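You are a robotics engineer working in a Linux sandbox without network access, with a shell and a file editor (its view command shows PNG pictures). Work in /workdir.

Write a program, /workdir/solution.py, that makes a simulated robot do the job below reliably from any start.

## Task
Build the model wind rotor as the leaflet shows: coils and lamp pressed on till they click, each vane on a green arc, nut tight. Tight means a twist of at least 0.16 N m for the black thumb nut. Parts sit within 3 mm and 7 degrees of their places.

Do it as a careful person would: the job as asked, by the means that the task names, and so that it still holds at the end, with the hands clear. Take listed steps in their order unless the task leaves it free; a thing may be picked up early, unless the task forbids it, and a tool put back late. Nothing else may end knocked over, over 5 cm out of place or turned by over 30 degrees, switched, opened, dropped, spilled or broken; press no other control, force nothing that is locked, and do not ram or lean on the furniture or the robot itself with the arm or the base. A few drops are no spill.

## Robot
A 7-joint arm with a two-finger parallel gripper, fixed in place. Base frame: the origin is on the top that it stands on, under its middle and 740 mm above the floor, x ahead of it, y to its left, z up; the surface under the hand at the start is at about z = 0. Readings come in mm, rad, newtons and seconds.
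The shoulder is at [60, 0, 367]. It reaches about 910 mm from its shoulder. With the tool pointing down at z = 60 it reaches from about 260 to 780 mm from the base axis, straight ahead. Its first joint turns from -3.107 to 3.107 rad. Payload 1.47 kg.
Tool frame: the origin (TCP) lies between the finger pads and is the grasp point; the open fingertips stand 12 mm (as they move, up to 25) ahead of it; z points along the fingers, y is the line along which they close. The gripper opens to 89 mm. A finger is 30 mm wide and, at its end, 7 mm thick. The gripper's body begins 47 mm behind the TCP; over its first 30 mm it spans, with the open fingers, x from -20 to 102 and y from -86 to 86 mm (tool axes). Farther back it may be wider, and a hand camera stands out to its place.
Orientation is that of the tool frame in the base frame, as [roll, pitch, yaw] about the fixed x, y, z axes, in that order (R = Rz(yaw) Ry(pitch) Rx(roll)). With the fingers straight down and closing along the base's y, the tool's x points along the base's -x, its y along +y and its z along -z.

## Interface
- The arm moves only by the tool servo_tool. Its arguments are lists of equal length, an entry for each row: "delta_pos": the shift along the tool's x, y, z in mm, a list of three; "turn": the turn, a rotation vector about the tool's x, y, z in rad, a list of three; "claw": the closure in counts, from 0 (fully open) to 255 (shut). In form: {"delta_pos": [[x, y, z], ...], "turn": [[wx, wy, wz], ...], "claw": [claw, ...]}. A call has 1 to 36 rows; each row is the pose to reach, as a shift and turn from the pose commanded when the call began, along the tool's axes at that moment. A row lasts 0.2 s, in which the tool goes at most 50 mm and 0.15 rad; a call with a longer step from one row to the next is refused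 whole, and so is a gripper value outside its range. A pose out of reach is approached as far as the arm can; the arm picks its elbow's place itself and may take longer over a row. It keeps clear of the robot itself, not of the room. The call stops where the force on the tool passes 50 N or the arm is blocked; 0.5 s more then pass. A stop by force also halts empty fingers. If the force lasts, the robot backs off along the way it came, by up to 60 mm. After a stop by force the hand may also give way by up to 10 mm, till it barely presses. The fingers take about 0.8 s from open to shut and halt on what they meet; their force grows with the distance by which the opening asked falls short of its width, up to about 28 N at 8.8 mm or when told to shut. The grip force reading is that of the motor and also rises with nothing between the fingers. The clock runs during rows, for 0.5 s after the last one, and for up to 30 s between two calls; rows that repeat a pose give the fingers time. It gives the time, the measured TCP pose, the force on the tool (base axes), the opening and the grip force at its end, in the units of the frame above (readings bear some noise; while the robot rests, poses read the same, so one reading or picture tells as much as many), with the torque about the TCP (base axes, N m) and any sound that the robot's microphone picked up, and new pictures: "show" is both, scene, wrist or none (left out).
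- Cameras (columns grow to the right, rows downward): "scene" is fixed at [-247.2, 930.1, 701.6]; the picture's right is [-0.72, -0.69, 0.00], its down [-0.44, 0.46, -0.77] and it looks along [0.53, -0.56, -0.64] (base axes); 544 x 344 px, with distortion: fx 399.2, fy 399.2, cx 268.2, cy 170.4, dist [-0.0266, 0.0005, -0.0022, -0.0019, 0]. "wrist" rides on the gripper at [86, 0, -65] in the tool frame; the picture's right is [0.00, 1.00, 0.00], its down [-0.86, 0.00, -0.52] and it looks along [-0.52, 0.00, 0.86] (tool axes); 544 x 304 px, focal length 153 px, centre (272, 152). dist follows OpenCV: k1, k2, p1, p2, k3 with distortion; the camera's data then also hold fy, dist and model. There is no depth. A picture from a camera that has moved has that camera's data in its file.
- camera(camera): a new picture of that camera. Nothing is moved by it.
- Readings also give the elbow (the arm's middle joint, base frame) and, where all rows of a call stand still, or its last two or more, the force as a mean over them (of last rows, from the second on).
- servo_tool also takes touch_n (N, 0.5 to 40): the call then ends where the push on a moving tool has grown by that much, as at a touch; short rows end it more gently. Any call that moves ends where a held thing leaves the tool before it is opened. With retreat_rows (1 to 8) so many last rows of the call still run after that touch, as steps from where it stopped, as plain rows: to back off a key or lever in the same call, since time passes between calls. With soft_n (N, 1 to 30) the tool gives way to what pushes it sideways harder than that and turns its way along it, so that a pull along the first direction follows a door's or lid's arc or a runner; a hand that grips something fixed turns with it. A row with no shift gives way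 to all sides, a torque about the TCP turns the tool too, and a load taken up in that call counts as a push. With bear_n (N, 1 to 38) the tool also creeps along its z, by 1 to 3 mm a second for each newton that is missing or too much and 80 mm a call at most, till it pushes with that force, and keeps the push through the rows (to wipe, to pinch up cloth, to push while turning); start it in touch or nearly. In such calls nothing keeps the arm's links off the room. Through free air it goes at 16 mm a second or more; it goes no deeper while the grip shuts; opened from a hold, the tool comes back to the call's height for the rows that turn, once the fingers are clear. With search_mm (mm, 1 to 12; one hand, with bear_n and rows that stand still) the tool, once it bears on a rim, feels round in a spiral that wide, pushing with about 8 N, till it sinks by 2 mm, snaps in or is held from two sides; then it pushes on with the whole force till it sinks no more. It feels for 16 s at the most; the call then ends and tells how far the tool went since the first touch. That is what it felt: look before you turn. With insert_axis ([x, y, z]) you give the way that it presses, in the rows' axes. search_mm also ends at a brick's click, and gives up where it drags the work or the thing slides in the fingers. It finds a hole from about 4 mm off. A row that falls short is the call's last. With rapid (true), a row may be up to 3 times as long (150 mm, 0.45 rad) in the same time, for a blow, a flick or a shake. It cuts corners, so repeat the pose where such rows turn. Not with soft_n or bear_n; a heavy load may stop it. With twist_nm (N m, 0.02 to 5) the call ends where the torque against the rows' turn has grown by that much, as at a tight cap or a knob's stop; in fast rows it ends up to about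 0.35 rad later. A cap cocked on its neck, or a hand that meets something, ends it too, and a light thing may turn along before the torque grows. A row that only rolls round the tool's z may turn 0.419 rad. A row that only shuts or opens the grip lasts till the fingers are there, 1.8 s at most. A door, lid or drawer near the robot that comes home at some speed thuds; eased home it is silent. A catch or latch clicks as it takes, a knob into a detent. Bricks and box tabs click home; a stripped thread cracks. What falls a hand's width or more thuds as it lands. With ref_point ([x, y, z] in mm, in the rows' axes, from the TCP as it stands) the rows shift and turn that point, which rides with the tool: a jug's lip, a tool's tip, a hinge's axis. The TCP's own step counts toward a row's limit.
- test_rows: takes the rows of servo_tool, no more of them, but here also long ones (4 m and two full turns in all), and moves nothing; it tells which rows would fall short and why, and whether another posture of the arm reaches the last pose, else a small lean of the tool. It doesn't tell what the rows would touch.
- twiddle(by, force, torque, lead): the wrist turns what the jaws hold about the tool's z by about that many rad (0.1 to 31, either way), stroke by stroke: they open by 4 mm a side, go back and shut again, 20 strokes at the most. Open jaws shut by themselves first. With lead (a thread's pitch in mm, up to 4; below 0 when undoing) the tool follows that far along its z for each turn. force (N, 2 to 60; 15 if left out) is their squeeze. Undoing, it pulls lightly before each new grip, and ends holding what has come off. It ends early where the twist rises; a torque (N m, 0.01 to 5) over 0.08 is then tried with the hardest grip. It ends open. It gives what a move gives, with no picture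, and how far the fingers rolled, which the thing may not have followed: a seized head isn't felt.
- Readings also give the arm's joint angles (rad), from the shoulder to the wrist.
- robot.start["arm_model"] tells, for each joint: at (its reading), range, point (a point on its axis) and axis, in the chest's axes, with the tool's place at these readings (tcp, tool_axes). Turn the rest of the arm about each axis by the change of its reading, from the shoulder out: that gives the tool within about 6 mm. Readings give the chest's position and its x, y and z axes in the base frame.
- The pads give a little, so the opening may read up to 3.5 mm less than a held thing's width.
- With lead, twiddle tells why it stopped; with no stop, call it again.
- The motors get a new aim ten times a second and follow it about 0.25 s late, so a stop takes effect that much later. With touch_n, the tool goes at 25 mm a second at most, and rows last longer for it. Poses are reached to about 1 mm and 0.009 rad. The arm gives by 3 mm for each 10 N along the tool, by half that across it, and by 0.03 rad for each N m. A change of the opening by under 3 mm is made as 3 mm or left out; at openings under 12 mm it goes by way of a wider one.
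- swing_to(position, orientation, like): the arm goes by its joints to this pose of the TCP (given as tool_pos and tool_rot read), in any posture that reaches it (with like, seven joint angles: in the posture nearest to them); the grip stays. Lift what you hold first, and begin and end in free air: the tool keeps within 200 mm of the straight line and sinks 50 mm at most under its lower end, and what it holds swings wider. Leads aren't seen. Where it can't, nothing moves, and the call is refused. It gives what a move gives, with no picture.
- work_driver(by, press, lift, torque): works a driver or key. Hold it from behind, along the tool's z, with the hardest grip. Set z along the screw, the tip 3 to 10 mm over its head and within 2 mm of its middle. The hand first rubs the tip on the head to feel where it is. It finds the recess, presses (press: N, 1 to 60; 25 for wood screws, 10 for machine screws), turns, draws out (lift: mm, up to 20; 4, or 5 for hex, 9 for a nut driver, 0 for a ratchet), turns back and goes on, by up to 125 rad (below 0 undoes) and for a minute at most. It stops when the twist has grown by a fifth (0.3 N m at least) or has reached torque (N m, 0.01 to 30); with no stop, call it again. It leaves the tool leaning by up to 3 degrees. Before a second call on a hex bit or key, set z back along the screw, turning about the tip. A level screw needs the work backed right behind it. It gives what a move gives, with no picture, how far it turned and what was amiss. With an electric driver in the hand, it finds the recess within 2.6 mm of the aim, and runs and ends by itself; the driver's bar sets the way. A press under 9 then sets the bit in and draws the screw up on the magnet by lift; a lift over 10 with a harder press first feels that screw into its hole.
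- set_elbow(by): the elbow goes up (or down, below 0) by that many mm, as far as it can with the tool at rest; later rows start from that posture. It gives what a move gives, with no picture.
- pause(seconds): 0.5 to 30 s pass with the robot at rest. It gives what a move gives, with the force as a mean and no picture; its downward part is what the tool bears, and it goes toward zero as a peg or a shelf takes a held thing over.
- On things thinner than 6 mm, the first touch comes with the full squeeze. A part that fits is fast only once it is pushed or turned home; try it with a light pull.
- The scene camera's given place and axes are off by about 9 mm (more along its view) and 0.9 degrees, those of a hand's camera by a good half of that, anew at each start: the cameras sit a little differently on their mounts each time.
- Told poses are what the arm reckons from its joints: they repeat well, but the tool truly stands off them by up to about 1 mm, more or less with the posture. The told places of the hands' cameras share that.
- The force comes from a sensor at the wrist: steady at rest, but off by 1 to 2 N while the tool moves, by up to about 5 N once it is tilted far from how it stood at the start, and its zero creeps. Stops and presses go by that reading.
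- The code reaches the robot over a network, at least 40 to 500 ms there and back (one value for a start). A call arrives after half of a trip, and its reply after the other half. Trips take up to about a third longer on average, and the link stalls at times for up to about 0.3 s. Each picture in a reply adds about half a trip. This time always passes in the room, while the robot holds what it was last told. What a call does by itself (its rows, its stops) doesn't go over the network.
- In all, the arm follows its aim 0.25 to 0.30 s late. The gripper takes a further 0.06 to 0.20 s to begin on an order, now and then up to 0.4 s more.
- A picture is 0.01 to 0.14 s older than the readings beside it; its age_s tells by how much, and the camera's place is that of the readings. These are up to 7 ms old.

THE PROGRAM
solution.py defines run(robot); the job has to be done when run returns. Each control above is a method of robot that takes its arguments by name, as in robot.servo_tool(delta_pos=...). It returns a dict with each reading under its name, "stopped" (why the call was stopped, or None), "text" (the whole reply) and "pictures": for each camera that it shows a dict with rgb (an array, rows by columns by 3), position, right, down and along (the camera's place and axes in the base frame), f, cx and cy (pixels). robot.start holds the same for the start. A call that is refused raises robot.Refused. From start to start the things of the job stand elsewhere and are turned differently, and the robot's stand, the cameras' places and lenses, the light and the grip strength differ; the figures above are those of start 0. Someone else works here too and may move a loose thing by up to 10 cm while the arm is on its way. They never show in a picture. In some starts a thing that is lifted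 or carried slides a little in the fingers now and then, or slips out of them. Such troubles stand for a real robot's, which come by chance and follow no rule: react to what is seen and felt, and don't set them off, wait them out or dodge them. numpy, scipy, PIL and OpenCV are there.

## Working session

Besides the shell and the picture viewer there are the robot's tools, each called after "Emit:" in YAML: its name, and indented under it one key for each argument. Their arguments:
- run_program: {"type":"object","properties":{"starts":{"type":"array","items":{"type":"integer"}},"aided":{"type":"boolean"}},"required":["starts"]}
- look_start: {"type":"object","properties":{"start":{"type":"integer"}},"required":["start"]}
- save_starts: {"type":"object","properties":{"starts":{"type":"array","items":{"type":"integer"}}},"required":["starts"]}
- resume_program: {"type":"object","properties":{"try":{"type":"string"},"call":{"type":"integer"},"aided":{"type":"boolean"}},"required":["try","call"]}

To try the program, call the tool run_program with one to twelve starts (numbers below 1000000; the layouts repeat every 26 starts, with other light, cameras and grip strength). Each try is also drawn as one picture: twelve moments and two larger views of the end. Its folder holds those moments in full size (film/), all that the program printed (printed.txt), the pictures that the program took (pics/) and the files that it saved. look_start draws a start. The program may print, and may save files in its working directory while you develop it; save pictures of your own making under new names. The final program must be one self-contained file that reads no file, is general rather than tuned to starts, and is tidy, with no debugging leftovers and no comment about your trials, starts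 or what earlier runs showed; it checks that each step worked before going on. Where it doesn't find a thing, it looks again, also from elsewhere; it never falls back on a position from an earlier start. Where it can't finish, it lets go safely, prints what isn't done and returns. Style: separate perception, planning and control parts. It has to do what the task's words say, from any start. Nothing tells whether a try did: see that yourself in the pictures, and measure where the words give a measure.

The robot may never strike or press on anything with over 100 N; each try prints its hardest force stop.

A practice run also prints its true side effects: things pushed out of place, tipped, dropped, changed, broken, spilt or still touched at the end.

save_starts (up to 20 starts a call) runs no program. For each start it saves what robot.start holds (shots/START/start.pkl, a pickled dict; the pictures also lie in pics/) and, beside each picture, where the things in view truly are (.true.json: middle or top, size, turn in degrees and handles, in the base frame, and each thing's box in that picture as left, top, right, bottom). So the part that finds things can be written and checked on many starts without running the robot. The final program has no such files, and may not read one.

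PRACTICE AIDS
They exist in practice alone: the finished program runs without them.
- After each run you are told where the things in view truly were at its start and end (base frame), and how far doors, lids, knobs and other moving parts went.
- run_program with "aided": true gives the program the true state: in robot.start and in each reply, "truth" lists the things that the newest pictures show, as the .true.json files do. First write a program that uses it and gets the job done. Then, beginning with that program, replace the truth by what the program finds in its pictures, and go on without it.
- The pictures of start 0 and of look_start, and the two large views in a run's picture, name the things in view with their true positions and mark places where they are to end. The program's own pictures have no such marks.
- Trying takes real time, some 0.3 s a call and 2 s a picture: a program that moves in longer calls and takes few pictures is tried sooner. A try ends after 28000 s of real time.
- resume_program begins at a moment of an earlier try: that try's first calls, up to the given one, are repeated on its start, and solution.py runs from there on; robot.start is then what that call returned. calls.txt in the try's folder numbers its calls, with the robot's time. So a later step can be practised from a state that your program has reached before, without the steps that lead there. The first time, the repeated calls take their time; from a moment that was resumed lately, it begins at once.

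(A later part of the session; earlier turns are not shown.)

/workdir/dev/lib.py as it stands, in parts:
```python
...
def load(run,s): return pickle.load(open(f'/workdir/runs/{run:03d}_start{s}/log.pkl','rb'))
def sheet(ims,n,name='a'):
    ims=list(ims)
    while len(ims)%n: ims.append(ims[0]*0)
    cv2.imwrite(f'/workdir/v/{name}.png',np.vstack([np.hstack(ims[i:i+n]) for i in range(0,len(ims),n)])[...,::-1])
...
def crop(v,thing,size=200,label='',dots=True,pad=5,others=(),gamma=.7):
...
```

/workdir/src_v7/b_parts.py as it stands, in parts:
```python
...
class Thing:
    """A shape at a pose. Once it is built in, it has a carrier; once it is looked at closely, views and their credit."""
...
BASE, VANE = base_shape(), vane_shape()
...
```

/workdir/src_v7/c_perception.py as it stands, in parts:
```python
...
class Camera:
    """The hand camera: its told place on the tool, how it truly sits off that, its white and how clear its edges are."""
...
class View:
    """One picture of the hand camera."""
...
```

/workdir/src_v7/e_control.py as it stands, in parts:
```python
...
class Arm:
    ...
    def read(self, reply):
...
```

```bash
cd /workdir && cat src/c_perception.py src/d_planning.py
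```

```text
# ======================================================================================
# Perception: pictures, and the fit of a model's edges to them
# ======================================================================================

# How far a pose may give, along and about the base's x, y and z.
FLAT = np.array([30, 30, 0.01, 1e-4, 1e-4, 0.5])
LEVEL = np.array([30, 30, 10, 1e-4, 1e-4, 0.5])
FREE = np.array([30, 30, 10, 0.5, 0.5, 0.5])


def sample(image, uv):
    flat = np.zeros((-(-uv.size // 2048) * 1024 + 1024, 2), np.float32)
    flat[:uv.size // 2] = uv.reshape(-1, 2)
    values = cv2.remap(image, flat.reshape(-1, 1024, 2), None, cv2.INTER_CUBIC, borderMode=cv2.BORDER_REPLICATE)
    return values.reshape(len(flat), -1)[:uv.size // 2].reshape(uv.shape[:-1] + image.shape[2:])


TONES = "green", "red", "yellow", "wood", "white", "slate", "dark", "spot", "ground"


def ramp(values, zero, one):
    return ((values - zero) / (one - zero)).clip(0, 1)


def tones_of(rgb, white):
    """For each pixel, how well it fits each of the TONES."""
    logs = np.log((cv2.GaussianBlur(rgb, (0, 0), 0.6) + 4) / (white + 4)).astype(np.float32)
    light, red, blue = np.log(np.exp(logs).mean(-1)), logs[..., 0] - logs[..., 1], logs[..., 2] - logs[..., 1]
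    purple, warm = red + blue, red - blue
    usual = cv2.medianBlur((200 + 60 * light).clip(0, 255).astype(np.uint8), 31)
    lighter = light - (usual.astype(np.float32) - 200) / 60
    grey = ramp(purple, -0.07, -0.01) * ramp(purple, 0.35, 0.2) * ramp(abs(warm), 0.4, 0.25)
    return np.dstack([ramp(red, -0.25, -0.45) * ramp(purple, -0.2, -0.35),
                      ramp(purple, 0.25, 0.5) * ramp(red, 0.3, 0.5),
                      ramp(blue, -0.33, -0.55) * ramp(purple, -0.17, -0.35),
                      ramp(warm, 0.1, 0.28) * ramp(warm, 0.8, 0.6) * ramp(abs(purple + 0.08), 0.25, 0.15) * ramp(light, -1.4, -1),
                      ramp(light, -0.6, -0.35) * ramp(abs(warm), 0.25, 0.12) * ramp(abs(purple), 0.14, 0.05),
                      grey * ramp(warm, -0.05, -0.13) * ramp(light, -1.5, -1.1) * ramp(light, -0.2, -0.45),
                      grey * ramp(light, -0.6, -0.95),
                      ramp(abs(lighter), 0.08, 0.3),
                      ramp(purple, 0.01, -0.04) * ramp(purple, -0.35, -0.2) * ramp(light, -1.7, -1.3)])


def told_pose(picture):
    axes = np.column_stack([picture[key] for key in ("right", "down", "along")])
    return make_pose(picture["position"], Rotation.from_matrix(axes).as_matrix())


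class Camera:
    """The hand camera: its told place on the tool, how it truly sits off that, its white and how clear its edges are."""

    def __init__(self, picture, tool):
        self.mount, self.error = inverse(tool) @ told_pose(picture), np.zeros(6)
        self.white, self.clarity = np.full(3, 200.0), 1.0


class View:
    """One picture of the hand camera."""

    def __init__(self, camera, picture, opening):
        self.camera, self.hand, self.told = camera, hand_shape(round(opening), False), told_pose(picture)
        self.tool = self.told @ inverse(camera.mount)
        self.rgb, self.toned = picture["rgb"].astype(np.float32), None
        self.focal, self.centre = picture["f"], np.array([picture["cx"], picture["cy"]]) - 0.5

    @property
    def pose(self):
        return self.told @ make_pose(self.camera.error[:3], rotation(self.camera.error[3:]))

    @property
    def eye(self):
        return place_of(self.pose)

    def project(self, points):
        local = carry(inverse(self.pose), points)
        return local[..., :2] / local[..., 2:].clip(1e-3) * self.focal + self.centre

    def shows(self, points, others=()):
        """Which points lie in the picture, hidden neither by the hand nor by the other things."""
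        seen = np.all(np.abs(self.project(points) - self.centre) < self.centre - 3, 1)
        for thing, skin in [(Thing(self.hand, self.tool), -1.5)] + [(thing, -0.5) for thing in others]:
            into = inverse(thing.pose)
            if seen.any():
                seen[seen] = ~thing.shape.hides(carry(into, points[seen]), carry(into, self.eye), skin)
        return seen

    @property
    def tones(self):
        if self.toned is None or self.toned[0] is not self.camera.white:
            self.toned = self.camera.white, tones_of(self.rgb, self.camera.white)
        return self.toned[1]

    def slants(self):
        """For each pixel, the way across its edge with the angle doubled; short where there is no clear edge."""
        logs = np.log(cv2.GaussianBlur(self.rgb, (0, 0), 0.6) + 40)
        across = cv2.Sobel(logs, -1, 1, 0) + 1j * cv2.Sobel(logs, -1, 0, 1)
        doubled, energy = (ndimage.gaussian_filter(values.sum(-1), 0.6) for values in (across ** 2, abs(across) ** 2))
        pixels = np.indices(energy.shape)[::-1].reshape(2, -1).T
        rays = np.column_stack([pixels - self.centre, np.full(len(pixels), self.focal)])
        doubled *= self.shows(carry(self.pose, 3 * rays)).reshape(energy.shape) / (energy + 0.1)
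        return np.dstack([doubled.real, doubled.imag]).astype(np.float32)

    def match(self, thing, shifts, others=()):
        """For each shift of the thing, how well its outline runs along the picture's edges."""
        points, normals, _ = self.outline(thing, others)
        doubled = (normals @ [1, 1j]) ** 2
        found = sample(self.slants, self.project(points + shifts[:, None]))
        return (found[..., 0] @ doubled.real + found[..., 1] @ doubled.imag) / (len(points) + 15)

    def outline(self, thing, others=()):
        """The thing's edge points in sight: their places, their outward ways in the picture, their cues."""
        eye = carry(inverse(thing.pose), self.eye)
        pieces = [edge.seen_from(eye) for edge in thing.shape.edges]
        cues = np.repeat([edge.cue for edge in thing.shape.edges], [len(piece) for piece in pieces])
        local = np.concatenate(pieces)
        points, (tangents, outward) = carry(thing.pose, local[:, 0]), (local[:, 1:] @ thing.pose[:3, :3].T).swapaxes(0, 1)
        uv = self.project(points)
        normals = unit(self.project(points + 0.1 * tangents) - uv)[:, ::-1] * [1, -1]
        normals *= np.sign(((self.project(points + 0.1 * outward) - uv) * normals).sum(1))[:, None]
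        seen = ~thing.shape.hides(local[:, 0], eye) & self.shows(points, others)
        if GREEN in cues:
            rays = unit(local[:, 0] - eye)
            beside = unit(np.cross(rays, local[:, 1]))
            beside *= np.sign((beside * local[:, 2]).sum(1))[:, None]
            seen &= ~thing.shape.hides(eye + 3 * (local[:, 0] + 0.7 * beside - eye), eye, 0)
        return points[seen], normals[seen], cues[seen]

    def nearest_edges(self, points, normals, cues, reach):
        """For each point, how many pixels outward the best edge within reach lies, and its strength."""
        offsets = np.arange(-reach - 0.75, reach + 0.76, 0.25)
        uv = self.project(points)[:, None] + normals[:, None] * offsets[:, None]
        sideways = (normals[:, ::-1] * [0.6, -0.6])[:, None]
        profile = sum(sample(self.rgb, uv + k * sideways) for k in (-1, 0, 1)) / 3
        strength = edge_strength(profile[:, :-4], profile[:, 4:], cues[:, None])
        before, here, after = strength[:, :-2], strength[:, 1:-1], strength[:, 2:]
        offsets = offsets[3:-3] + 0.125 * (before - after) / np.minimum(before - 2 * here + after, -1e-6)
        peaks = here * ((here >= before) & (here >= after))
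        best = np.arange(len(points)), (peaks / (1 + (offsets / reach) ** 2)).argmax(1)
        return offsets[best].clip(-reach, reach), peaks[best].clip(0, 1)


def edge_strength(inner, outer, cues):
    """About 1 where the colours on the two sides make a clear edge of the cue's kind."""
    step = (outer - inner) / (6 + 0.06 * (outer + inner).mean(-1, keepdims=True))
    return np.choose(cues, [norm(step) / 1.7, step.mean(-1), -step.mean(-1), step @ [1.25, -1.1, 0]])


def fit(things, views, give, reaches=(3, 2, 1.5), others=(), calibrate=False, frame=np.eye(3)):
    """Moves the things, and if asked the camera's error, till the edges lie on those of the views."""
    camera = views[0].camera
    stiffness = 1 / np.concatenate([np.tile(give, len(things)), [6] * 3 + [0.012] * 3]) ** 2
    moved = np.concatenate([np.zeros(6 * len(things)), camera.error * calibrate])
    for reach in reaches:
        rows, misses, trust = [], [], []
        for (k, thing), view in itertools.product(enumerate(things), views):
            points, normals, cues = view.outline(thing, others)
            offsets, strength = view.nearest_edges(points, normals, cues, reach)
            axes, rays = view.pose[:3, :3], carry(inverse(view.pose), points)
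            slope = np.column_stack([normals, -(normals * rays[:, :2]).sum(1) / rays[:, 2]]) * view.focal / rays[:, 2:]
            row = np.zeros((len(points), len(moved)))
            pull = slope @ axes.T
            row[:, 6 * k:6 * k + 6] = np.hstack([pull @ frame, np.cross(points - thing.middle, pull) @ frame])
            row[:, -6:] = -np.hstack([slope, np.cross(rays, slope)]) * calibrate
            rows.append(row), misses.append(offsets), trust.append(strength ** 2)
        rows, misses, trust = map(np.concatenate, (rows, misses, trust))
        step = np.zeros(len(moved))
        for spread in reach * np.array([1, 0.5, 0.35, 0.3]):
            weighted = rows.T * trust / (1 + ((misses - rows @ step) / spread) ** 2) ** 2
            step = np.linalg.solve(weighted @ rows + np.diag(stiffness), weighted @ misses - stiffness * moved)
        moved += step
        camera.error += step[-6:]
        for thing, change in zip(things, step.reshape(-1, 6)):
            thing.pose = shifted(turned(thing.pose, frame @ change[3:], thing.middle), frame @ change[:3])


def agreement(thing, view, others=()):
    """The share of the thing's edges in sight that the picture bears out."""
    points, normals, cues = view.outline(thing, others)
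    offsets, strength = view.nearest_edges(points, normals, cues, 1.5)
    return (strength * np.exp(-(offsets / 0.8) ** 2)).sum() / (len(points) + 3) / view.camera.clarity


# ======================================================================================
# Planning: the arm's postures, free room and routes
# ======================================================================================

SHOULDER = np.array([60.0, 0.0, 367.0])
UPPER_ARM, FOREARM, WRIST = np.array([[52.5, 0, 293], [-77.5, 0, 342.5], [-76, 0, 247]])
LOWEST_JOINTS = np.array([-2.9, -1.5, -1, 0.62, -1.5, -1.55, -2.97])
HIGHEST_JOINTS = np.array([2.9, 1.9, 1, 3.23, 1.5, 2.95, 2.97])
FOLDED = 3.155  # the elbow's end stop; the arm gets a little closer still by tilting its elbow aside
ARM_RADIUS, CEILING, ROUTE_MARGIN = 50.0, 310.0, 20.0
FOREARM_BALLS = np.concatenate([[(0, 30, 0), (0, -30, 0)], np.linspace((-77.5, 0, 70), FOREARM, 8)])
HOUSING_BALLS = np.array([(0, -48, 0), (0, -45, -40), (0, -25, -90)])
WRIST_BALLS = np.array([(-76, 0, -25), (-76, 0, 10), (-38, 0, 0)])
SLABS = {VANE_BOARD: BOARD_TOP, DISC_BOARD: BOARD_TOP, BASE: BASE_TOP, DISC: 8.6, WHITE_PLATE: PLATE, GREEN_PLATE: PLATE}
SIDESTEPS = [np.zeros(3)] + [heading(k * math.pi / 4) * length for length in (35, 70) for k in range(8)]


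def arm_chain(joints):
    """The middles of balls that fill the arm from its elbow on, and the tool's pose, at these joint angles."""
    turns = [rotation(axis * angle) for axis, angle in zip((EZ, EY, EZ, EY, EZ, EY, EZ), joints)]
    upper = turns[0] @ turns[1] @ turns[2]
    fore = upper @ turns[3]
    last = fore @ turns[4] @ turns[5]
    elbow = SHOULDER + upper @ UPPER_ARM
    wrist = elbow + fore @ FOREARM
    balls = [elbow + FOREARM_BALLS @ fore.T, wrist + HOUSING_BALLS @ (fore @ turns[4]).T, wrist + WRIST_BALLS @ last.T]
    return np.concatenate(balls), make_pose(wrist + last @ WRIST, last @ turns[6] * [-1, -1, 1])


def posture(pose):
    """The joint angles, elbow up and wrist unflipped, that give the tool this pose; else None."""
    x, y, z, tcp = pose[:3].T
    roll = np.linspace(-math.pi, math.pi, 121)
    offset = np.outer(np.cos(roll), x) - np.outer(np.sin(roll), y)
    wrist = tcp - WRIST[2] * z + WRIST[0] * offset - SHOULDER
    upper, fore, span = norm(UPPER_ARM), norm(FOREARM), norm(wrist)
    swing, slope = np.arctan2(wrist[:, 1], wrist[:, 0]), np.arccos(wrist[:, 2] / span)
    at_shoulder = np.arccos(((upper ** 2 + span ** 2 - fore ** 2) / (2 * upper * span)).clip(-1, 1))
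    at_wrist = np.arccos(((fore ** 2 + span ** 2 - upper ** 2) / (2 * fore * span)).clip(-1, 1))
    lift = slope - at_shoulder - math.atan2(UPPER_ARM[0], UPPER_ARM[2])
    pitch = slope + at_wrist - math.atan2(FOREARM[0], FOREARM[2])
    along = heading(swing) * np.sin(pitch)[:, None] + np.outer(np.cos(pitch), EZ)
    side, hinge = heading(swing + math.pi / 2), np.cross(offset, z)
    twist = np.arctan2((hinge * np.cross(along, side)).sum(1), (hinge * side).sum(1))
    bend = np.arctan2((offset * along).sum(1), along @ z)
    joints = np.column_stack([swing, lift, 0 * roll, pitch - lift, twist, bend, roll])
    misfit = (along * hinge).sum(1)
    roots = np.flatnonzero(misfit[:-1] * misfit[1:] <= 0)
    if not len(roots):
        return None
    k = roots[np.abs(twist[roots]).argmin()]
    found = joints[k] + (joints[k + 1] - joints[k]) * misfit[k] / (misfit[k] - misfit[k + 1] + 1e-15)
    return found if np.all((found > LOWEST_JOINTS) & (found < HIGHEST_JOINTS)) and norm(wrist[k, :2]) > 80 else None


def tool_down(position, side, lean=0.0):
    """The tool pointing down with its camera toward the heading side, and leaning that way."""
    return flat_pose(position, side) @ spin(EY * lean) @ spin(EX * math.pi)


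def high_posture(joints, radius):
    """A posture with the tool high up and pointing down, and the first and the last joint as in these."""
    raised = posture(tool_down(at_height(SHOULDER + EX * radius, CEILING), 0))
    return np.concatenate([joints[:1], raised[1:6], joints[6:]])


def strain(joints):
    """How awkward a posture is: 0 at ease, about 1 near a limit."""
    elbow = max(0, 1.1 - joints[3]) + 4 * max(0, joints[3] - 2.95) + 3 * (joints[3] > FOLDED)
    return elbow + (joints[4] / 1.3) ** 4 + 3 * max(0, 0.35 - abs(joints[5])) + (joints[6] / 2.9) ** 8


class Scene:
    """What is known to stand on the table, and the tool's poses at which something went wrong."""

    def __init__(self):
        self.table, self.stand = Thing(TABLE, np.eye(4)), Thing(STAND, np.eye(4))
        self.things, self.mishaps = [self.table, self.stand], []

    def all(self, *shapes):
        return [thing for thing in self.things if thing.shape in shapes]

    def loose(self, *shapes):
        return [thing for thing in self.all(*shapes) if not thing.carrier]

    def built(self, *shapes):
        return [thing for thing in self.all(*shapes) if thing.carrier]

    def screens(self, thing):
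        """The things that may hide this one."""
        return [other for other in self.things if other is not thing and other.shape not in (TABLE, BACKDROP, VANE_BOARD, DISC_BOARD)
                and apart(other.middle, thing.middle) < other.shape.size + thing.shape.size + 80]

    def shift(self, thing, motion):
        """Moves a thing and all that is built on it."""
        thing.pose = motion @ thing.pose
        for rider in self.things:
            if rider.carrier is thing:
                self.shift(rider, motion)

    def drag(self, board, motion):
        """Moves a board or the base, and all that lies on it or is built on it."""
        for thing in self.loose(*GRIPS):
            if thing.gap(board, 3) < 3:
                thing.pose, thing.views = motion @ thing.pose if self.floor(thing.middle) else thing.pose, []
        self.shift(board, motion)

    def floor(self, points):
        """The height of the topmost flat face under each point."""
        heights = np.zeros(np.shape(points)[:-1])
        for slab in self.all(*SLABS):
            inside = slab.shape.solids[0].distance(carry(inverse(slab.pose), points) * [1, 1, 0] + EZ) < 0
            heights = np.maximum(heights, inside * (slab.pose[2, 3] + SLABS[slab.shape]))
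        return heights

    def is_taken(self, thing):
        """Whether something known fills the place where this part is thought to be."""
        return (thing.points[:, 2].min() < -7 or any(thing.gap(other, 1) < -3 for other in self.all(BACKDROP))
                or any(thing.gap(other, 1) < -3 - 3 * (other.shape in SLABS) or norm(thing.middle - other.middle) < 8
                       for other in self.screens(thing) if other.shape is not BASE))

    def rest(self, thing):
        """Raises a thing that was seen to reach into what it lies on."""
        if not thing.level and not (thing.shape is VANE and thing.upright):
            depth = -min(thing.gap(floor, 0.1) for floor in self.all(TABLE, VANE_BOARD, DISC_BOARD))
            thing.pose = shifted(thing.pose, EZ * depth)

    def covers(self, thing):
        """Whether another loose thing lies on this one."""
        lifted = [Thing(thing.shape, shifted(thing.pose, EZ * height)) for height in (6, 12, 18)]
        return any(other.middle[2] > thing.middle[2] and min(body.gap(other, 1) for body in lifted) < -0.8
                   for other in self.screens(thing) if not other.upright)

    def room(self, body, limit, ignore=()):
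        for thing in self.things:
            if limit > 0 and thing not in ignore:
                limit = body.gap(thing, limit)
        return limit

    def clearance(self, pose, opening, load=None, limit=30.0, ignore=(), joints=None):
        """The free room round the hand, the arm and a load, which is a thing posed in the tool's frame."""
        joints = posture(pose) if joints is None else joints
        if joints is None:
            return -math.inf
        limit = self.room(Thing(hand_shape(round(opening)), pose), limit, ignore)
        if load:
            limit = self.room(Thing(load.shape, pose @ load.pose), limit, ignore)
        balls = arm_chain(joints)[0]
        for thing in self.things:
            if thing.pose[2, 3] + thing.shape.height > 100:
                room = thing.shape.distance(carry(inverse(thing.pose), balls), 90) - ARM_RADIUS
                limit = min(limit, 4 * room + 10 if thing.shape is BACKDROP else room)  # the backdrop has its own margin
        return limit

    def is_free(self, poses, opening, load, margin, ignore=()):
        return all(self.clearance(pose, opening, load, margin, ignore) >= margin for pose in poses)

    def exits(self, pose, opening, load=None):
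        """Ways into free room as (corner, end): straight up or, failing that, first aside."""
        margin = np.clip(self.clearance(pose, opening, load) - 1, 0.1, 5)
        for aside in SIDESTEPS:
            ends = [shifted(pose, aside)]
            if not self.is_free(steps(pose, ends[0], 18, 1), opening, load, margin):
                continue
            while ends[-1][2, 3] < CEILING - 5:
                above = shifted(ends[-1], EZ * min(45, CEILING - ends[-1][2, 3]))
                if not self.is_free(steps(ends[-1], above, 23, 1), opening, load, margin):
                    break
                ends.append(above)
            found = [(ends[0], end) for end in ends if self.is_free([end], opening, load, ROUTE_MARGIN)]
            if found:
                return found
        return []

    def route(self, start, goal, opening, load=None):
        """The lowest free way as (way out, legs by the joints, way in), or None."""
        def leg(first, last):
            joints = np.linspace(first, last, 2 + int(norm((last - first) * [1.5, 1.5, 1, 1, 1, 1, 0.6]) / 0.11))
            return [arm_chain(angles)[1] for angles in joints[1:]]

        pairs = sorted(itertools.product(self.exits(start, opening, load), self.exits(goal, opening, load)),
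                       key=lambda pair: sum(end[2, 3] ** 2 for _, end in pair))
        for stops, radius in [((), 0)] + list(itertools.product(([0.5], [0, 1]), (380, 300, 460))):
            for way_out, way_in in pairs:
                first, last = posture(way_out[1]), posture(way_in[1])
                postures = [first] + [high_posture(first + (last - first) * share, radius) for share in stops] + [last]
                legs = [leg(*ends) for ends in zip(postures, postures[1:])]
                legs[-1][-1] = way_in[1]
                if self.is_free(sum(legs, []), opening, load, ROUTE_MARGIN):
                    return way_out, legs, way_in
        return None

    def way_back(self, joints, opening, load=None):
        """Free postures that lead from an unusual posture to a usual one high up; none if there is no such way."""
        outward = azimuth(place_of(arm_chain(joints)[1]) - SHOULDER) * np.eye(7)[0]
        ways = [np.linspace(joints, high_posture(outward, radius), 17)[1:] for radius in (380, 460, 300)]
        return next((way for way in ways if all(self.clearance(arm_chain(angles)[1], opening, load, joints=angles) > 10 for angles in way)), [])

    def is_open(self, pose, opening, load=None):
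        """Whether a way leads from the pose to high above the table."""
        return self.route(pose, arm_chain(high_posture(posture(pose), 300))[1], opening, load) is not None
```

```bash
cd /workdir && cat src/b_parts.py src/e_control.py dev/tops.py dev/lib.py
```

```text
# ======================================================================================
# Models of the kit's parts, the furniture and the hand
# ======================================================================================

ANY, DARK, LIGHT, GREEN = range(4)  # what tells the inner side of an edge from the outer


class Edge:
    """A crease or a printed line: points, their tangents and the ways that lead outward."""

    def __init__(self, points, tangents, outward, cue):
        self.rows, self.cue = np.stack(np.broadcast_arrays(points, tangents, outward), 1), cue

    def seen_from(self, eye):
        return self.rows


class Flank:
    """The outlines of a cone with foot and head at (radius, z), where its normal's y exceeds facing."""

    def __init__(self, foot, head, at=(0, 0), cue=ANY, facing=-2.0):
        foot, head = np.array(foot, float), np.array(head, float)
        self.profile = foot + np.outer(shares(norm(head - foot) / 3), head - foot)
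        self.slope, self.at, self.cue, self.facing = unit(head - foot), at_height(at, 0), cue, facing

    def seen_from(self, eye):
        eye = eye - self.at
        (radius, z), (dr, dz) = self.profile[0], self.slope
        cosine = (radius * dz - (z - eye[2]) * dr) / (dz * max(norm(eye[:2]), 1e-6))
        sides = [np.zeros((0, 3, 3))]
        for sign in (-1, 1) if abs(cosine) < 1 else ():
            out = heading(azimuth(eye) + sign * math.acos(cosine))
            points = self.at + np.outer(self.profile[:, 0], out) + np.outer(self.profile[:, 1], EZ)
            if out[1] > self.facing:
                sides.append(np.stack(np.broadcast_arrays(points, out * dr + EZ * dz, out * dz - EZ * dr), 1))
        return np.concatenate(sides)


def shares(count):
    count = max(2, int(count))
    return (np.arange(count) + 0.5) / count


def circle(radius, z, at=(0, 0), cue=ANY):
    out = heading(2 * math.pi * shares(np.clip(2.4 * radius, 12, 72)))
    return Edge(out * radius + at_height(at, z), np.cross(EZ, out), out, cue)


def line(a, b, outward, cue=ANY):
    a, b = np.array(a, float), np.array(b, float)
    return Edge(a + np.outer(shares(min(norm(b - a) / 2.5, 30)), b - a), unit(b - a), outward, cue)


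def rectangle(x, y, z, cue=ANY):
    return [edge for s in (1, -1) for edge in (line((s * x, 2 - y, z), (s * x, y - 2, z), s * EX, cue),
                                               line((2 - x, s * y, z), (x - 2, s * y, z), s * EY, cue))]


class Shape:
    """The solids that a thing is made of and the edges that it shows, in its own frame."""

    def __init__(self, name, solids, edges=()):
        self.name, self.solids, self.edges = name, solids, edges
        skeletons = [solid.skeleton() for solid in solids]
        self.points = np.concatenate(skeletons)
        self.core = np.concatenate([0.75 * points + 0.25 * points.mean(0) for points in skeletons])[::1 + len(self.points) // 100]
        self.lows, self.highs = np.swapaxes([(points.min(0) - 2, points.max(0) + 2) for points in skeletons], 0, 1)
        self.bounds = Box(self.points.min(0), self.points.max(0))
        self.middle = (self.bounds.low + self.bounds.high) / 2
        self.size = norm(self.points - self.middle).max()
        self.radius, self.height = norm(self.points[:, :2]).max(), self.bounds.high[2]

    def hides(self, points, eye, skin=0.25):
        return np.any([solid.hides(points, eye, skin) for solid in self.solids], 0)

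    def distance(self, points, limit):
        points = points[((points > self.bounds.low - limit) & (points < self.bounds.high + limit)).all(1)]
        if not len(points):
            return limit
        near = ((points.max(0) > self.lows - limit) & (points.min(0) < self.highs + limit)).all(1)
        return min([limit] + [solid.distance(points).min() for solid in itertools.compress(self.solids, near)])


class Thing:
    """A shape at a pose. Once it is built in, it has a carrier; once it is looked at closely, views and their credit."""

    def __init__(self, shape, pose):
        self.shape, self.pose, self.carrier, self.views, self.credit = shape, pose, None, [], 0.0

    @property
    def points(self):
        return carry(self.pose, self.shape.points)

    @property
    def top(self):
        return at_height(self.middle, self.points[:, 2].max())

    @property
    def level(self):
        return abs(self.pose[2, 2]) > 0.9999

    @property
    def middle(self):
        return carry(self.pose, self.shape.middle)

    @property
    def upright(self):
        return abs(self.pose[2, 2]) > 0.9

    def gap(self, other, limit):
        """The least distance to another thing, or the limit if that is less."""
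        if math.dist(self.middle, other.middle) > self.shape.size + other.shape.size + limit:
            return limit
        mine = inverse(other.pose) @ self.pose
        limit = other.shape.distance(carry(mine, self.shape.points), limit)
        return self.shape.distance(carry(inverse(mine), other.shape.points), limit) if limit > 0 else limit


def ring(name, radius, height, bore, cue=ANY):
    edges = [circle(radius, height), circle(bore, height, cue=cue), circle(radius, 0), circle(bore, 0),
             Flank((radius, 1), (radius, height - 1))]
    return Shape(name, [Rod(radius, 0, height)], edges)


def lying_poses(shape):
    """The ways in which a part lies along x, with its middle over the origin."""
    height = (shape.bounds.high - shape.middle)[1]
    return [make_pose(EZ * height, axes_from(EX, x)) @ make_pose(-shape.middle) for x in ((EY, -EY) if shape is VANE else [EZ])]


def plate_holes():
    return [circle(3.15, PLATE, heading(k * math.pi / 2) * (SLOT + s * POST)) for k in range(4) for s in (1, -1)]


def base_shape():
    solids = [Box((-100, -75, 0), (100, 75, BASE_TOP - 2)), Box((-97, -72, 0), (97, 72, BASE_TOP)), Rod(3.8, BASE_TOP, SHAFT_TOP)]
    edges = rectangle(100, 75, BASE_TOP - 2) + [Flank((3.8, BASE_TOP + 3), (3.8, SHAFT_TOP - 3)), circle(3.1, SHAFT_TOP)]
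    for pin in COIL_PINS + [LAMP_PIN]:
        solids.append(Rod(3, BASE_TOP, PIN_TOP, pin))
        edges.append(Flank((3.3, BASE_TOP + 1), (3.0, PIN_TOP - 3), pin))
    return Shape("base", solids, edges)


def vane_shape():
    """Two posts with a pin at each end, and a bent wall between them that bulges toward y."""
    bend, centre = 19.0, np.array([0, VANE_APEX - 19.0, 0])
    solids = [Box((bend - 2.2, -4, -VANE_END), (bend - 0.3, 4, VANE_END), flat_pose(centre, math.pi / 2 + angle))
              for angle in np.linspace(-0.87, 0.87, 5)]
    edges = [Flank((bend, 2 - VANE_END), (bend, VANE_END - 2), centre, GREEN, facing=0.35)]
    wall, around = heading(math.pi / 2 + np.linspace(-1.05, 1.05, 14)), heading(2 * math.pi * shares(10))
    for end, radius in itertools.product((EZ, -EZ), (bend, bend - 2)):
        edges.append(Edge(centre + wall * radius + end * VANE_END, np.cross(EZ, wall), end, GREEN))
    for post in (POST * EX, -POST * EX):
        solids += [Rod(POST_RADIUS, -VANE_END, VANE_END, post), Rod(2.5, -VANE_TIP, VANE_TIP, post)]
        edges.append(Flank((POST_RADIUS, 2 - VANE_END), (POST_RADIUS, VANE_END - 2), post, GREEN))
        for s in (1, -1):
            edges.append(Edge(post + around * POST_RADIUS + s * EZ * VANE_END, np.cross(EZ, around), s * EZ, GREEN))
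            edges.append(Flank((2.8, s * (VANE_END + 2.2) - 2), (2.8, s * (VANE_END + 2.2) + 2), post, GREEN))
    return Shape("vane", solids, edges)


def board_shape(name, holders, pegs):
    x, y = 135, 155.3
    solids = [Box((-x, -y, 0), (x, y, BOARD_TOP))] + [Rod(3.5, BOARD_TOP, 27, peg) for peg in pegs]
    for s in (1, -1):
        solids += [Box((s * x, -y, 0), (s * (x - 3.8), y, 10)), Box((-x, s * y, 0), (x, s * (y - 3.8), 10))]
    solids += [Box((-28.3, -10.2, -9), (28.3, 22.3, 0), make_pose(holder)) for holder in holders]
    holes = [circle(3.4, holder[2], holder + s * POST * EX, DARK) for holder in holders for s in (1, -1)]
    return Shape(name, solids, rectangle(x, y, 10) + holes)


def leaflet_shapes():
    """A card that leans back from its foot, toward y; and the room round it, the wall and its shelf, to be kept out of."""
    face = make_pose((0, 0, 5.7), rotation(EX * 60.3 * DEG))
    edges = [line(*carry(face, [(s * 211, 5, 0), (s * 211, 150, 0)]), s * EX, LIGHT) for s in (1, -1)]
    edges.append(line(*carry(face, [(-205, 0, 0), (205, 0, 0)]), -EY, LIGHT))
    return (Shape("leaflet", [Box((-211, 0, -6), (211, 301, 0), face)], edges),
            Shape("backdrop", [Box((-222, 10, -60), (222, 312, 8), face), Box((-900, 180, 0), (900, 600, 600)),
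                               Box((-900, -165, 672), (900, 600, 900))]))


def finger_tip(opening):
    """How far ahead of the TCP the fingers end."""
    return math.sqrt(55 ** 2 - (opening / 2 - 8.9) ** 2) - 29.5


@functools.lru_cache(maxsize=None)
def hand_shape(opening, whole=True):
    """The whole hand, or what its own camera sees of it."""
    half, tip = opening / 2, finger_tip(opening)
    solids = [Box((-20, -50, -125), (30, 50, -47))]
    if whole:
        solids += [Rod(44, -250, -125), Box((-58, -19, -117), (-20, 19, -78)), Box((-38, -45, -125), (38, 45, -77)),
                   Box((73, -15, -97), (102, 15, -62)), Box((30, -15, -130), (90, 15, -90))]
    for s in (1, -1):
        solids += [Box((-15, s * half, tip - 10), (15, s * (half + 7), tip)),
                   Box((-15, s * half, tip - 40), (15, s * (half + 13), tip - 10)),
                   Box((-15, s * (half + 2), tip - 58), (15, s * (half + 26), tip - 40)),
                   Box((-15, s * (half + 2), -95), (15, s * (half + 42), tip - 58))]
    return Shape("hand", solids)


BASE_TOP, PIN_TOP, SHAFT_TOP, BOARD_TOP, PLATE = 22.0, 35.0, 185.0, 6.0, 6.0
SLOT, POST, POST_RADIUS, VANE_APEX, VANE_END, VANE_TIP = 46.0, 17.0, 4.4, 15.1, 43.0, 48.6
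PIN_LENGTH = VANE_TIP - VANE_END
COIL_PINS = [np.array([26.3 * a, 26.3 * b, BASE_TOP]) for a in (1, -1) for b in (1, -1)]
LAMP_PIN = np.array([80.6, -56.2, BASE_TOP])
HOLDERS = [np.array([x, y, 14.3]) for x in (60, -60) for y in (25, 95)]
HOLDER_SEATS = [make_pose(holder + EZ * VANE_END) @ turn for holder in HOLDERS for turn in turns(2)]

BASE, VANE = base_shape(), vane_shape()
VANE_HOLES = Shape("holes", [Box((-25, -8, -VANE_TIP), (25, 8, -VANE_END))], [circle(3.3, -VANE_END, s * POST * EX, DARK) for s in (1, -1)])
COIL, BEARING, TUBE = ring("coil", 12.9, 18, 4.9), ring("bearing", 10.8, 21, 4.75, DARK), ring("spacer tube", 8.8, 71, 4.5)
COLLAR, NUT = ring("collar", 10.8, 9, 4.7), ring("thumb nut", 14.8, 15, 4.25)
LAMP = Shape("lamp", [Rod(10.8, 0, 14), Rod(9.1, 14, 24), Rod(6.8, 24, 32)],
             [circle(10.8, 0), circle(4, 0), circle(10.8, 14), circle(6.8, 32), Flank((10.8, 1), (10.8, 13.5)),
              Flank((9.2, 15), (9.1, 24)), Flank((9.1, 24.5), (6.8, 32))])
DISC = Shape("magnet disc", [Rod(52, 0, 8), Box((-11.1, -11.1, 8), (11.1, 11.1, 28))],
             [circle(52, 8), circle(4.2, 28)] + rectangle(11.1, 11.1, 28)
             + [circle(9.4, 8.6, heading((k + 0.5) * math.pi / 4) * 37) for k in range(8)])
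WHITE_PLATE = Shape("white plate", [Rod(72, 0, PLATE), Box((-15.9, -15.9, PLATE), (15.9, 15.9, 18))],
                    [circle(72.3, PLATE)] + rectangle(15.9, 15.9, 18) + rectangle(11.4, 11.4, 18) + plate_holes())
GREEN_PLATE = Shape("green plate", [Rod(72, 0, PLATE), Rod(13.8, PLATE, 18)],
                    [circle(72, PLATE), circle(13.8, 18), circle(4.45, 18)] + plate_holes())
RIMS = {plate: Shape("rim", [Rod(plate.radius, 0, height)], [circle(plate.radius, height, cue=cue)])
        for plate, height, cue in ((DISC, 8, DARK), (WHITE_PLATE, PLATE, LIGHT), (GREEN_PLATE, PLATE, GREEN))}
VANE_BOARD, DISC_BOARD = board_shape("vane board", HOLDERS, []), board_shape("disc board", [], [(85, 110.5)])
LEAFLET, BACKDROP = leaflet_shapes()
FURNITURE = [VANE_BOARD, DISC_BOARD, BASE]
KIT = [GREEN_PLATE, WHITE_PLATE, DISC, LAMP, BEARING, NUT, COLLAR, TUBE] + 4 * [VANE, COIL]
ROTOR = Shape("rotor", [Rod(73, 43, 149), Rod(15, 149, SHAFT_TOP)])
TABLE = Shape("table", [Box((-2000, -2000, -100), (2000, 2000, 0))])
STAND = Shape("robot's stand", [Box((-125, -125, 58), (145, 215, 100)), Box((-125, -70, 0), (90, 160, 58)),
                                Rod(32, 100, 900, (-85, 170)), Rod(88, 100, 330, (60, 0)), Rod(60, 330, 375, (60, 0))])


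# ======================================================================================
# Control
# ======================================================================================

class Setback(Exception):
    """A step did not work as planned."""


class Surprise(Setback):
    """A thing has slipped or moved, through no fault of the plan."""


class Arm:
    """Turns poses in the base frame into the robot's rows, and keeps its latest readings."""

    def __init__(self, robot):
        self.robot, self.claw, self.clicks, self.holds, self.trail = robot, 0, 0, 0, []
        self.read(robot.start)

    def read(self, reply):
        self.aim = self.pose = make_pose(reply["tool_pos"], Rotation.from_euler("xyz", reply["tool_rot"]).as_matrix())
        self.force, self.torque = np.array(reply["ft_force"], float), np.array(reply["torque"], float)
        self.opening, self.joints, self.reply = reply["opening"], np.array(reply["joint angles"]), reply
        self.trail.append(self.pose)
        self.listen(reply)
        DBG.reply(reply)  #DBG
        if self.holds and (self.opening < self.holds / 2 or "left the tool" in reply["text"]):
            self.holds = 0
            raise Surprise("a part slipped out of the fingers")

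    def listen(self, reply):
        self.clicks += sum(row.count("snap") for row in reply.get("text", "").splitlines() if row.startswith("heard"))

    def act(self, control, **arguments):
        self.read(getattr(self.robot, control)(**arguments))

    def rows(self, poses):
        local = [inverse(self.aim) @ pose for pose in poses]
        return dict(delta_pos=[place_of(pose).tolist() for pose in local], turn=[rotvec(pose).tolist() for pose in local],
                    claw=[self.claw] * len(poses))

    def reaches(self, poses):
        reply = self.robot.test_rows(**self.rows(poses[::-1][::1 + len(poses) // 36][::-1]))
        if "would fall short" in reply: DBG.say(reply["would fall short"][:200], posture(poses[-1]))  #DBG
        return "would fall short" not in reply

    def send(self, poses, **options):
        """Makes one call and tells whether its rows ran to their end."""
        self.act("servo_tool", **self.rows(poses), **options)
        done = not self.reply["stopped"] and "out of reach" not in self.reply["text"]
        if done and "bear_n" not in options:
            self.aim = blend(poses[-1], self.pose, 0.2 if norm(self.force) < 4 else 0)
        return done

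    def follow(self, poses, speed=200.0, **options):
        """Goes through the poses and tells whether the tool got to the last."""
        rows = []
        for pose in poses:
            last = rows[-1] if rows else self.aim
            if pose is poses[-1] or max(np.divide(difference(last, pose), (1.5, 0.01))) > 1:
                rows += steps(last, pose, speed * 0.2, 0.12)
        while rows:
            count = len(list(itertools.takewhile(lambda row: difference(self.aim, row)[1] < 2.2, rows[:36])))
            if not self.send(rows[:count], **options):
                return False
            rows = rows[count:]
        return True

    def move(self, pose, speed=100.0):
        if not self.follow([pose], speed):
            raise Setback("the arm was stopped on its way")

    def feel(self, pose, force=4.0, speed=25.0, **options):
        """Moves slowly, ending at a touch; tells whether the tool got there untouched."""
        return self.follow([pose], speed, touch_n=force, **options)

    def search(self, force, radius):
        """Bears down and feels round for a hole."""
        self.send([self.aim] * 2, bear_n=force, search_mm=radius, insert_axis=(-self.aim[2, :3]).tolist())

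    def roll(self, angle, **options):
        """Turns the tool about its own axis."""
        self.send([self.aim @ spin(EZ * part) for part in np.linspace(0, angle, 2 + int(abs(angle) / 0.2))[1:]], **options)

    def trim(self, pose):
        """Takes out what the tool stands off the pose, in free air."""
        for _ in range(3):
            if max(np.divide(difference(self.pose, pose), (0.55, 0.006))) > 1:
                self.aim = blend(self.aim, self.pose, 0.7)
                self.feel(pose, 6)

    def open_to(self, opening):
        claw = int(np.clip(round(255 * (1 - opening / 90)), 0, 255))
        if claw != self.claw:
            self.claw = claw
            self.send([self.aim])

    def swing(self, pose, joints):
        angles = Rotation.from_matrix(pose[:3, :3]).as_euler("xyz")
        self.act("swing_to", position=place_of(pose).tolist(), orientation=angles.tolist(), like=joints.tolist())
        if self.reply["stopped"]:
            raise Setback("the arm was stopped on its way")
        if abs(self.joints - joints).max() > .5: DBG.say('POSTURE', self.joints, joints, place_of(pose))  #DBG
        self.aim, self.trail = pose, [pose]

    def cross(self, poses):
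        """Goes along the poses by the joints, which keeps the elbow up; tells whether the arm could."""
        for piece in np.array_split(poses, 1 + len(poses) // 14):
            try:
                self.swing(piece[-1], posture(piece[-1]))
            except self.robot.Refused as why:
                DBG.say('swing refused', why, self.joints, posture(piece[-1]))  #DBG
                if not self.reaches(list(piece)):
                    return False
                if not self.follow(list(piece)):
                    raise Setback("the arm was stopped on its way")
        return True

    def picture(self):
        reply = self.robot.camera(camera="wrist")
        self.listen(reply)
        DBG.picture(self, reply)  #DBG
        return reply["pictures"]["wrist"]
# collects 'over' pictures of vanes (top grip T, chord grip C) -> dev/tops.pkl
exec(open('/workdir/dev/lib.py').read()); import re,os
out=[]
for d in sorted(glob.glob('/workdir/runs/0*_start*')):
    run=int(d.split('/')[3][:3])
    if run<21 or run==22 or not os.path.exists(d+'/say.txt'): continue
    L=pickle.load(open(d+'/log.pkl','rb')); P=pickle.load(open(d+'/points.pkl','rb')); S=open(d+'/say.txt').read().split('\n'); fresh=0
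    for n,l in enumerate(S):
        w=l.split()
        if len(w)>3 and w[2]=='gripped': fresh=1
        if len(w)>3 and w[2]=='load':
            i=int(w[1][1:]); e=L[i]
            if e.get('shape')=='vane' and e['tag']=='over' and e['truth']:
                rest=list(itertools.takewhile(lambda x:x.split()[1]==w[1],S[n:-1]))
                out.append(dict(run=run,start=d.split('start')[1],i=i,pic=e,cam=P[17]['camera'],fresh=fresh,score=int(w[3][1:-1]),kind='T' if e['opening']<25 else 'C',sinks=sum(' sink ' in x for x in rest),fail=any('SETBACK' in x for x in rest),line=l))
            fresh=0
pickle.dump(out,open('/workdir/dev/tops.pkl','wb'))
import pickle,sys,glob,time
sys.path.insert(0,'/workdir/dev')
_f=['a_geometry','dbg']+sorted(g[13:-3] for g in glob.glob('/workdir/src/[b-z]_*.py'))
for _n in _f: exec(compile(open(f'/workdir/src/{_n}.py').read(),f'/workdir/src/{_n}.py','exec'))
def load(run,s): return pickle.load(open(f'/workdir/runs/{run:03d}_start{s}/log.pkl','rb'))
def sheet(ims,n,name='a'):
    ims=list(ims)
    while len(ims)%n: ims.append(ims[0]*0)
    cv2.imwrite(f'/workdir/v/{name}.png',np.vstack([np.hstack(ims[i:i+n]) for i in range(0,len(ims),n)])[...,::-1])
def swivel(q):
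    e,w,T=arm_chain(q); a=unit(w-SHOULDER); up=unit(EZ-a*a[2]); e=e-SHOULDER
    return math.atan2(e@np.cross(a,up),e@up)
SETS=[(11,s) for s in (2,6,16,25)]+[(12,s) for s in (26,27,29,31,34,37,38,43)]
SH=dict(base=BASE,bearing=BEARING,magnet=DISC,white=WHITE_PLATE,green=GREEN_PLATE,tube=TUBE,collar=COLLAR,coil=COIL,nut=NUT,lamp=LAMP); SH['rotor vane']=VANE; SH['vane board']=VANE_BOARD
def shape_of(name):
    for k,s in SH.items():
        if k in name: return s
def getviews(run,s):
    L=load(run,s); cam=Camera(L[0],L[0]['pose']); V=[]
    for i,l in enumerate(L):
        v=View(cam,l,l['opening']); v.tag=l['tag']; v.truth=l['truth']; v.i=i; V.append(v)
    return cam,V
def truths(V):
    T={}
    for v in V:
        for t in v.truth or []: T.setdefault((t['name'],tuple(t['centre'])),t)
    return list(T.values())
def flat_thing(t): return Thing(shape_of(t['name']),flat_pose(at_height(t['centre'],t['foot_top_z'][0]),t['yaw']*DEG))
def crop(v,thing,size=200,label='',dots=True,pad=5,others=(),gamma=.7):
    u=v.project(carry(thing.pose,thing.shape.points)); lo,hi=u.min(0).clip(0,544)-pad,u.max(0).clip(0,[544,304])+pad; c=(lo+hi)/2; s=size/(hi-lo).max()
    im=cv2.warpAffine(v.rgb,np.array([[s,0,size/2-s*c[0]],[0,s,size/2-s*c[1]]]),(size,size),flags=cv2.INTER_CUBIC)
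    im=(255*(im.clip(0,255)/255.)**gamma).astype('u1')
    if dots:
        for p in v.project(v.outline(thing,others)[0]):
            x,y=np.round((p-c)*s+size/2).astype(int)
            if 0<=x<size and 0<=y<size: im[y:y+1+(size>250),x:x+1+(size>250)]=(255,0,255)
    cv2.putText(im,label,(2,12),0,.4,(255,255,0)); return im
NM={v.name:v for v in list(globals().values()) if isinstance(v,Shape)}
def worlds():
    W={s%26:[Thing(NM[n],p) for n,p in r[1]] for s,r in pickle.load(open('/workdir/dev/stock.pkl','rb')).items() if s!=25}
    for f in sorted(glob.glob('/workdir/runs/*/points.pkl')):
        P=pickle.load(open(f,'rb'))
        if 1 in P and len(P[1]['things'])>=21: W[int(f.split('start')[1].split('/')[0].split('_')[0])%26]=DBG.scene(P[1]).things
    return W
def points(run,s): return pickle.load(open(f'/workdir/runs/{run:03d}_start{s}/points.pkl','rb'))
```

```bash
cd /workdir
cat > /tmp/t1.py <<'E'
exec(open('/workdir/dev/lib.py').read())
O=[o for o in pickle.load(open('/workdir/dev/tops.pkl','rb')) if o['kind']=='T']
print(len(O), O[0]['pic'].keys(), type(O[0]['cam']))
print([t for t in O[0]['pic']['truth'] if 'vane' in t['name']][:2])
for k,o in enumerate(O):
    if o['sinks']>2 or o['fail']: print(k,o['run'],o['start'],o['i'],o['fresh'],o['score'],o['sinks'],o['fail'],o['line'][:170])
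E
OMP_NUM_THREADS=1 python3 /tmp/t1.py; cat src/dbg.py | head -70
```

```text
146 dict_keys(['position', 'right', 'down', 'along', 'f', 'cx', 'cy', 'age_s', 'rgb', 'tag', 'pose', 'q', 'opening', 'truth', 'time', 'step', 'load', 'shape']) <class 'dict'>
[{'name': 'rotor vane', 'centre': [324.0, 560.0, 10.0], 'size': [44.0, 20.0, 97.0], 'yaw': -86.0, 'tilt': 90, 'foot_top_z': [0.0, 20.0]}, {'name': 'rotor vane', 'centre': [377.0, 257.0, 13.0], 'size': [44.0, 20.0, 97.0], 'yaw': -89.0, 'tilt': 90, 'foot_top_z': [-1.0, 26.0]}]
30 23 78 204 1 57 7 False 1915.2 #204 load [57, 57, 0, 0] [-0. 0. -0.] [-0. 0. 0.] ERR[0.4 0.5 0.5] yaw -0.2 tilt 180
31 23 78 235 1 22 5 False 2146.0 #235 load [22, 30, 0, 0] [-0. 0. -2.] [ 0. -0. 0.] ERR[ 0.7 2. -1. ] yaw -6.0 tilt 5
47 23 84 109 1 55 12 False 1156.3 #109 load [55, 55, 0, 0] [ 0. -0. 0.] [ 0. 0. -0.] ERR[2.1 0.7 1.3] yaw 0.6 tilt 3
82 25 91 128 1 22 34 True 1269.9 #128 load [22, 30, 0, 0] [ 0. 0. -6.] [-0. -0. -0.] ERR[0.9 2.4 1.6] yaw -0.6 tilt 178
83 25 91 131 0 1 34 True 1378.2 #131 load [1, 6, 0, 0] [0. 0. 0.] [-0. -0. -0.] ERR[2.6 1.9 6.1] yaw -0.9 tilt 176
84 25 91 134 0 4 28 False 1490.6 #134 load [4, 4, 0, 0] [-0. 0. -0.] [-0. -0. -0.] ERR[3.8 1.3 6.1] yaw -0.9 tilt 175
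94 26 102 110 1 47 4 False 1162.4 #110 load [47, 47, 0, 0] [-0. 0. 0.] [0. 0. 0.] ERR[-0.6 -0. 1.4] yaw -0.6 tilt 179
103 26 86 148 1 65 7 False 1289.2 #148 load [65, 65, 0, 0] [0. 0. 0.] [0. 0. 0.] ERR[ 0.4 -0.8 1.8] yaw 0.5 tilt 0
105 26 86 269 1 66 26 True 2162.1 #269 load [66, 66, 0, 0] [ 0. -0. 0.] [ 0. 0. -0.] ERR[0.1 0.5 1. ] yaw -0.1 tilt 1
106 26 86 272 0 49 22 False 2267.1 #272 load [49, 49, 0, 0] [-0. -0. -0.] [-0. -0. 0.] ERR[0.8 1. 1.5] yaw -1.9 tilt 4
120 27 105 114 1 64 26 True 1163.1 #114 load [64, 64, 0, 0] [-0. -0. -0.] [-0. 0. -0.] ERR[ 0.8 -0.3 1.5] yaw -2.7 tilt 7
121 27 105 117 0 8 26 True 1277.9 #117 load [8, 8, 0, 0] [-0. 0. 0.] [0. 0. 0.] ERR[ 6.2 -6.8 -0. ] yaw -40.5 tilt 6
122 27 105 120 0 6 18 True 1400.7 #120 load [6, 6, 0, 0] [-0. 0. 0.] [0. 0. 0.] ERR[-8.1 1.8 2.6] yaw -45.7 tilt 11
124 27 105 140 1 65 8 False 1663.9 #140 load [65, 65, 0, 0] [-0. -0. 0.] [0. 0. 0.] ERR[0.5 0.4 1.2] yaw -2.7 tilt 175


class DBG:  #DBG
    trial = None  #DBG
    log, tag, time, truth, stock, resume, points, lines = [], '', 0, None, [], None, {}, []  #DBG
    @staticmethod  #DBG
    def reply(r):  #DBG
        keys = ('time', 'tool_', 'ft_', 'torque', 'opening', 'gripper_f', 'joint', 'elbow', 'chest', 'mean f', 'stops so', 'hardest press')  #DBG
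        DBG.time = r.get('time', 0)  #DBG
        if DBG.time > 3200 or DBG.points and DBG.time > DBG.points[list(DBG.points)[-1]]['time'] + 900: raise RuntimeError('CAP')  #DBG
        extra = [l[:330] for l in r.get('text', '').split('\n') if l and not l.startswith(keys) and 'as was asked' not in l]  #DBG
        if extra: DBG.say('    >', extra)  #DBG
    @staticmethod  #DBG
    def picture(arm, r):  #DBG
        pic = dict(r['pictures']['wrist']); DBG.truth = r.get('truth')  #DBG
        pic.update(tag=DBG.tag, pose=arm.pose, q=arm.joints, opening=arm.opening, truth=r.get('truth'), time=DBG.time, step=max(DBG.points, default=0)); DBG.log.append(pic)  #DBG
    @staticmethod  #DBG
    def note(**k):  #DBG
        if DBG.log: DBG.log[-1].update(k)  #DBG
    @staticmethod  #DBG
    def error(thing):  #DBG
        key = {'vane': 'rotor vane', 'white plate': 'white', 'green plate': 'green'}.get(thing.shape.name, thing.shape.name)  #DBG
        t = min([t for t in DBG.truth or [] if key in t['name']], key=lambda t: norm(thing.middle - t['centre']), default=None)  #DBG
        if not t: return ''  #DBG
        per = {'vane': 180, 'base': 360, 'white plate': 90, 'green plate': 90, 'magnet disc': 90}.get(thing.shape.name)  #DBG
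        return 'ERR%s' % np.round(thing.middle - t['centre'], 1) + (' yaw %.1f' % wrap(yaw_of(thing.pose) / DEG - t['yaw'], per) if per else '') + ' tilt %d' % t['tilt']  #DBG
    @staticmethod  #DBG
    def nearest(sc, pose, op, load=None, ign=()):  #DBG
        if posture(pose) is None: return 'ik'  #DBG
        bodies = [Thing(hand_shape(round(op)), pose)] + ([Thing(load.shape, pose @ load.pose)] if load else [])  #DBG
        g = min((h.gap(t, 30), h.shape.name[:1] + '-' + t.shape.name[:6]) for t in sc.things if t not in ign for h in bodies); c = sc.clearance(pose, op, load, 30, ign)  #DBG
        return 'ok' if c >= 30 else 'arm %.0f' % c if c < g[0] - .1 and g[0] > 0 else '%s %.1f' % (g[1], g[0])  #DBG
    @staticmethod  #DBG
    def why(sc, a, b, op, load):  #DBG
        return [([int(p[2, 3]) for _, p in sc.exits(x, op, load)] or [DBG.nearest(sc, p, op, load) for p in column(x, (0, 23, 45, 90))], posture(x)) for x in (a, b)]  #DBG
    @staticmethod  #DBG
    def say(*a):  #DBG
        DBG.lines.append(' '.join(' '.join(str(np.round(x, 2) if isinstance(x, (float, np.floating)) else np.round(x, 1) if isinstance(x, np.ndarray) else x).split()) for x in (DBG.time, '#%d' % (len(DBG.log) - 1)) + a))  #DBG
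    @staticmethod  #DBG
    def checkpoint(job, k, name):  #DBG
        import copy; DBG.say('=====', k, name)  #DBG
        DBG.points[k] = copy.deepcopy(dict(step=k, time=DBG.time, camera=vars(job.camera), claw=job.arm.claw, aim=job.arm.aim, things=[dict(pose=t.pose, shape=t.shape.name, carrier=t.carrier and job.scene.things.index(t.carrier)) for t in job.scene.things[2:]]))  #DBG
    @staticmethod  #DBG
    def restore(job):  #DBG
        s = DBG.resume  #DBG
        if not s: return 0  #DBG
        job.camera = Camera.__new__(Camera); vars(job.camera).update(s['camera']); job.arm.claw, job.arm.aim = s['claw'], s['aim']  #DBG
        job.scene = DBG.scene(s)  #DBG
        return s['step']  #DBG
    @staticmethod  #DBG
    def scene(s):  #DBG
        scene = Scene(); names = {v.name: v for v in list(globals().values()) if isinstance(v, Shape)}  #DBG
        scene.things += [Thing(names[t['shape']], t['pose']) for t in s['things']]  #DBG
        for a, t in zip(scene.things[2:], s['things']): a.carrier = scene.all(BASE)[0] if t.get('built_in') else t.get('carrier') and scene.things[t['carrier']]  #DBG
        return scene  #DBG
    @staticmethod  #DBG
    def save():  #DBG
        import pickle; pickle.dump(DBG.log, open('log.pkl', 'wb')); pickle.dump(DBG.points, open('points.pkl', 'wb')); open('say.txt', 'w').write('\n'.join(DBG.lines) + '\n')  #DBG
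np.set_printoptions(precision=2, suppress=True, linewidth=170)  #DBG
```

```bash
cd /workdir && cat > /tmp/t2.py <<'E'
exec(open('/workdir/dev/lib.py').read())
O=[o for o in pickle.load(open('/workdir/dev/tops.pkl','rb')) if o['kind']=='T']
def mk(o):
    cam=Camera.__new__(Camera); vars(cam).update(o['cam'])
    if not hasattr(cam,'clarity'): cam.clarity=1.
    v=View(cam,o['pic'],o['pic']['opening']); return v,Thing(VANE,v.tool@o['pic']['load'])
ims=[]
for k in (30,31,47,82,94,103,105,120,124,0,10,20,40,60,130):
    v,t=mk(O[k]); ims.append(crop(v,t,300,'%d s%d'%(k,O[k]['sinks'])))
sheet(ims,5)
E
OMP_NUM_THREADS=1 python3 /tmp/t2.py
```

```text
(no output)
```

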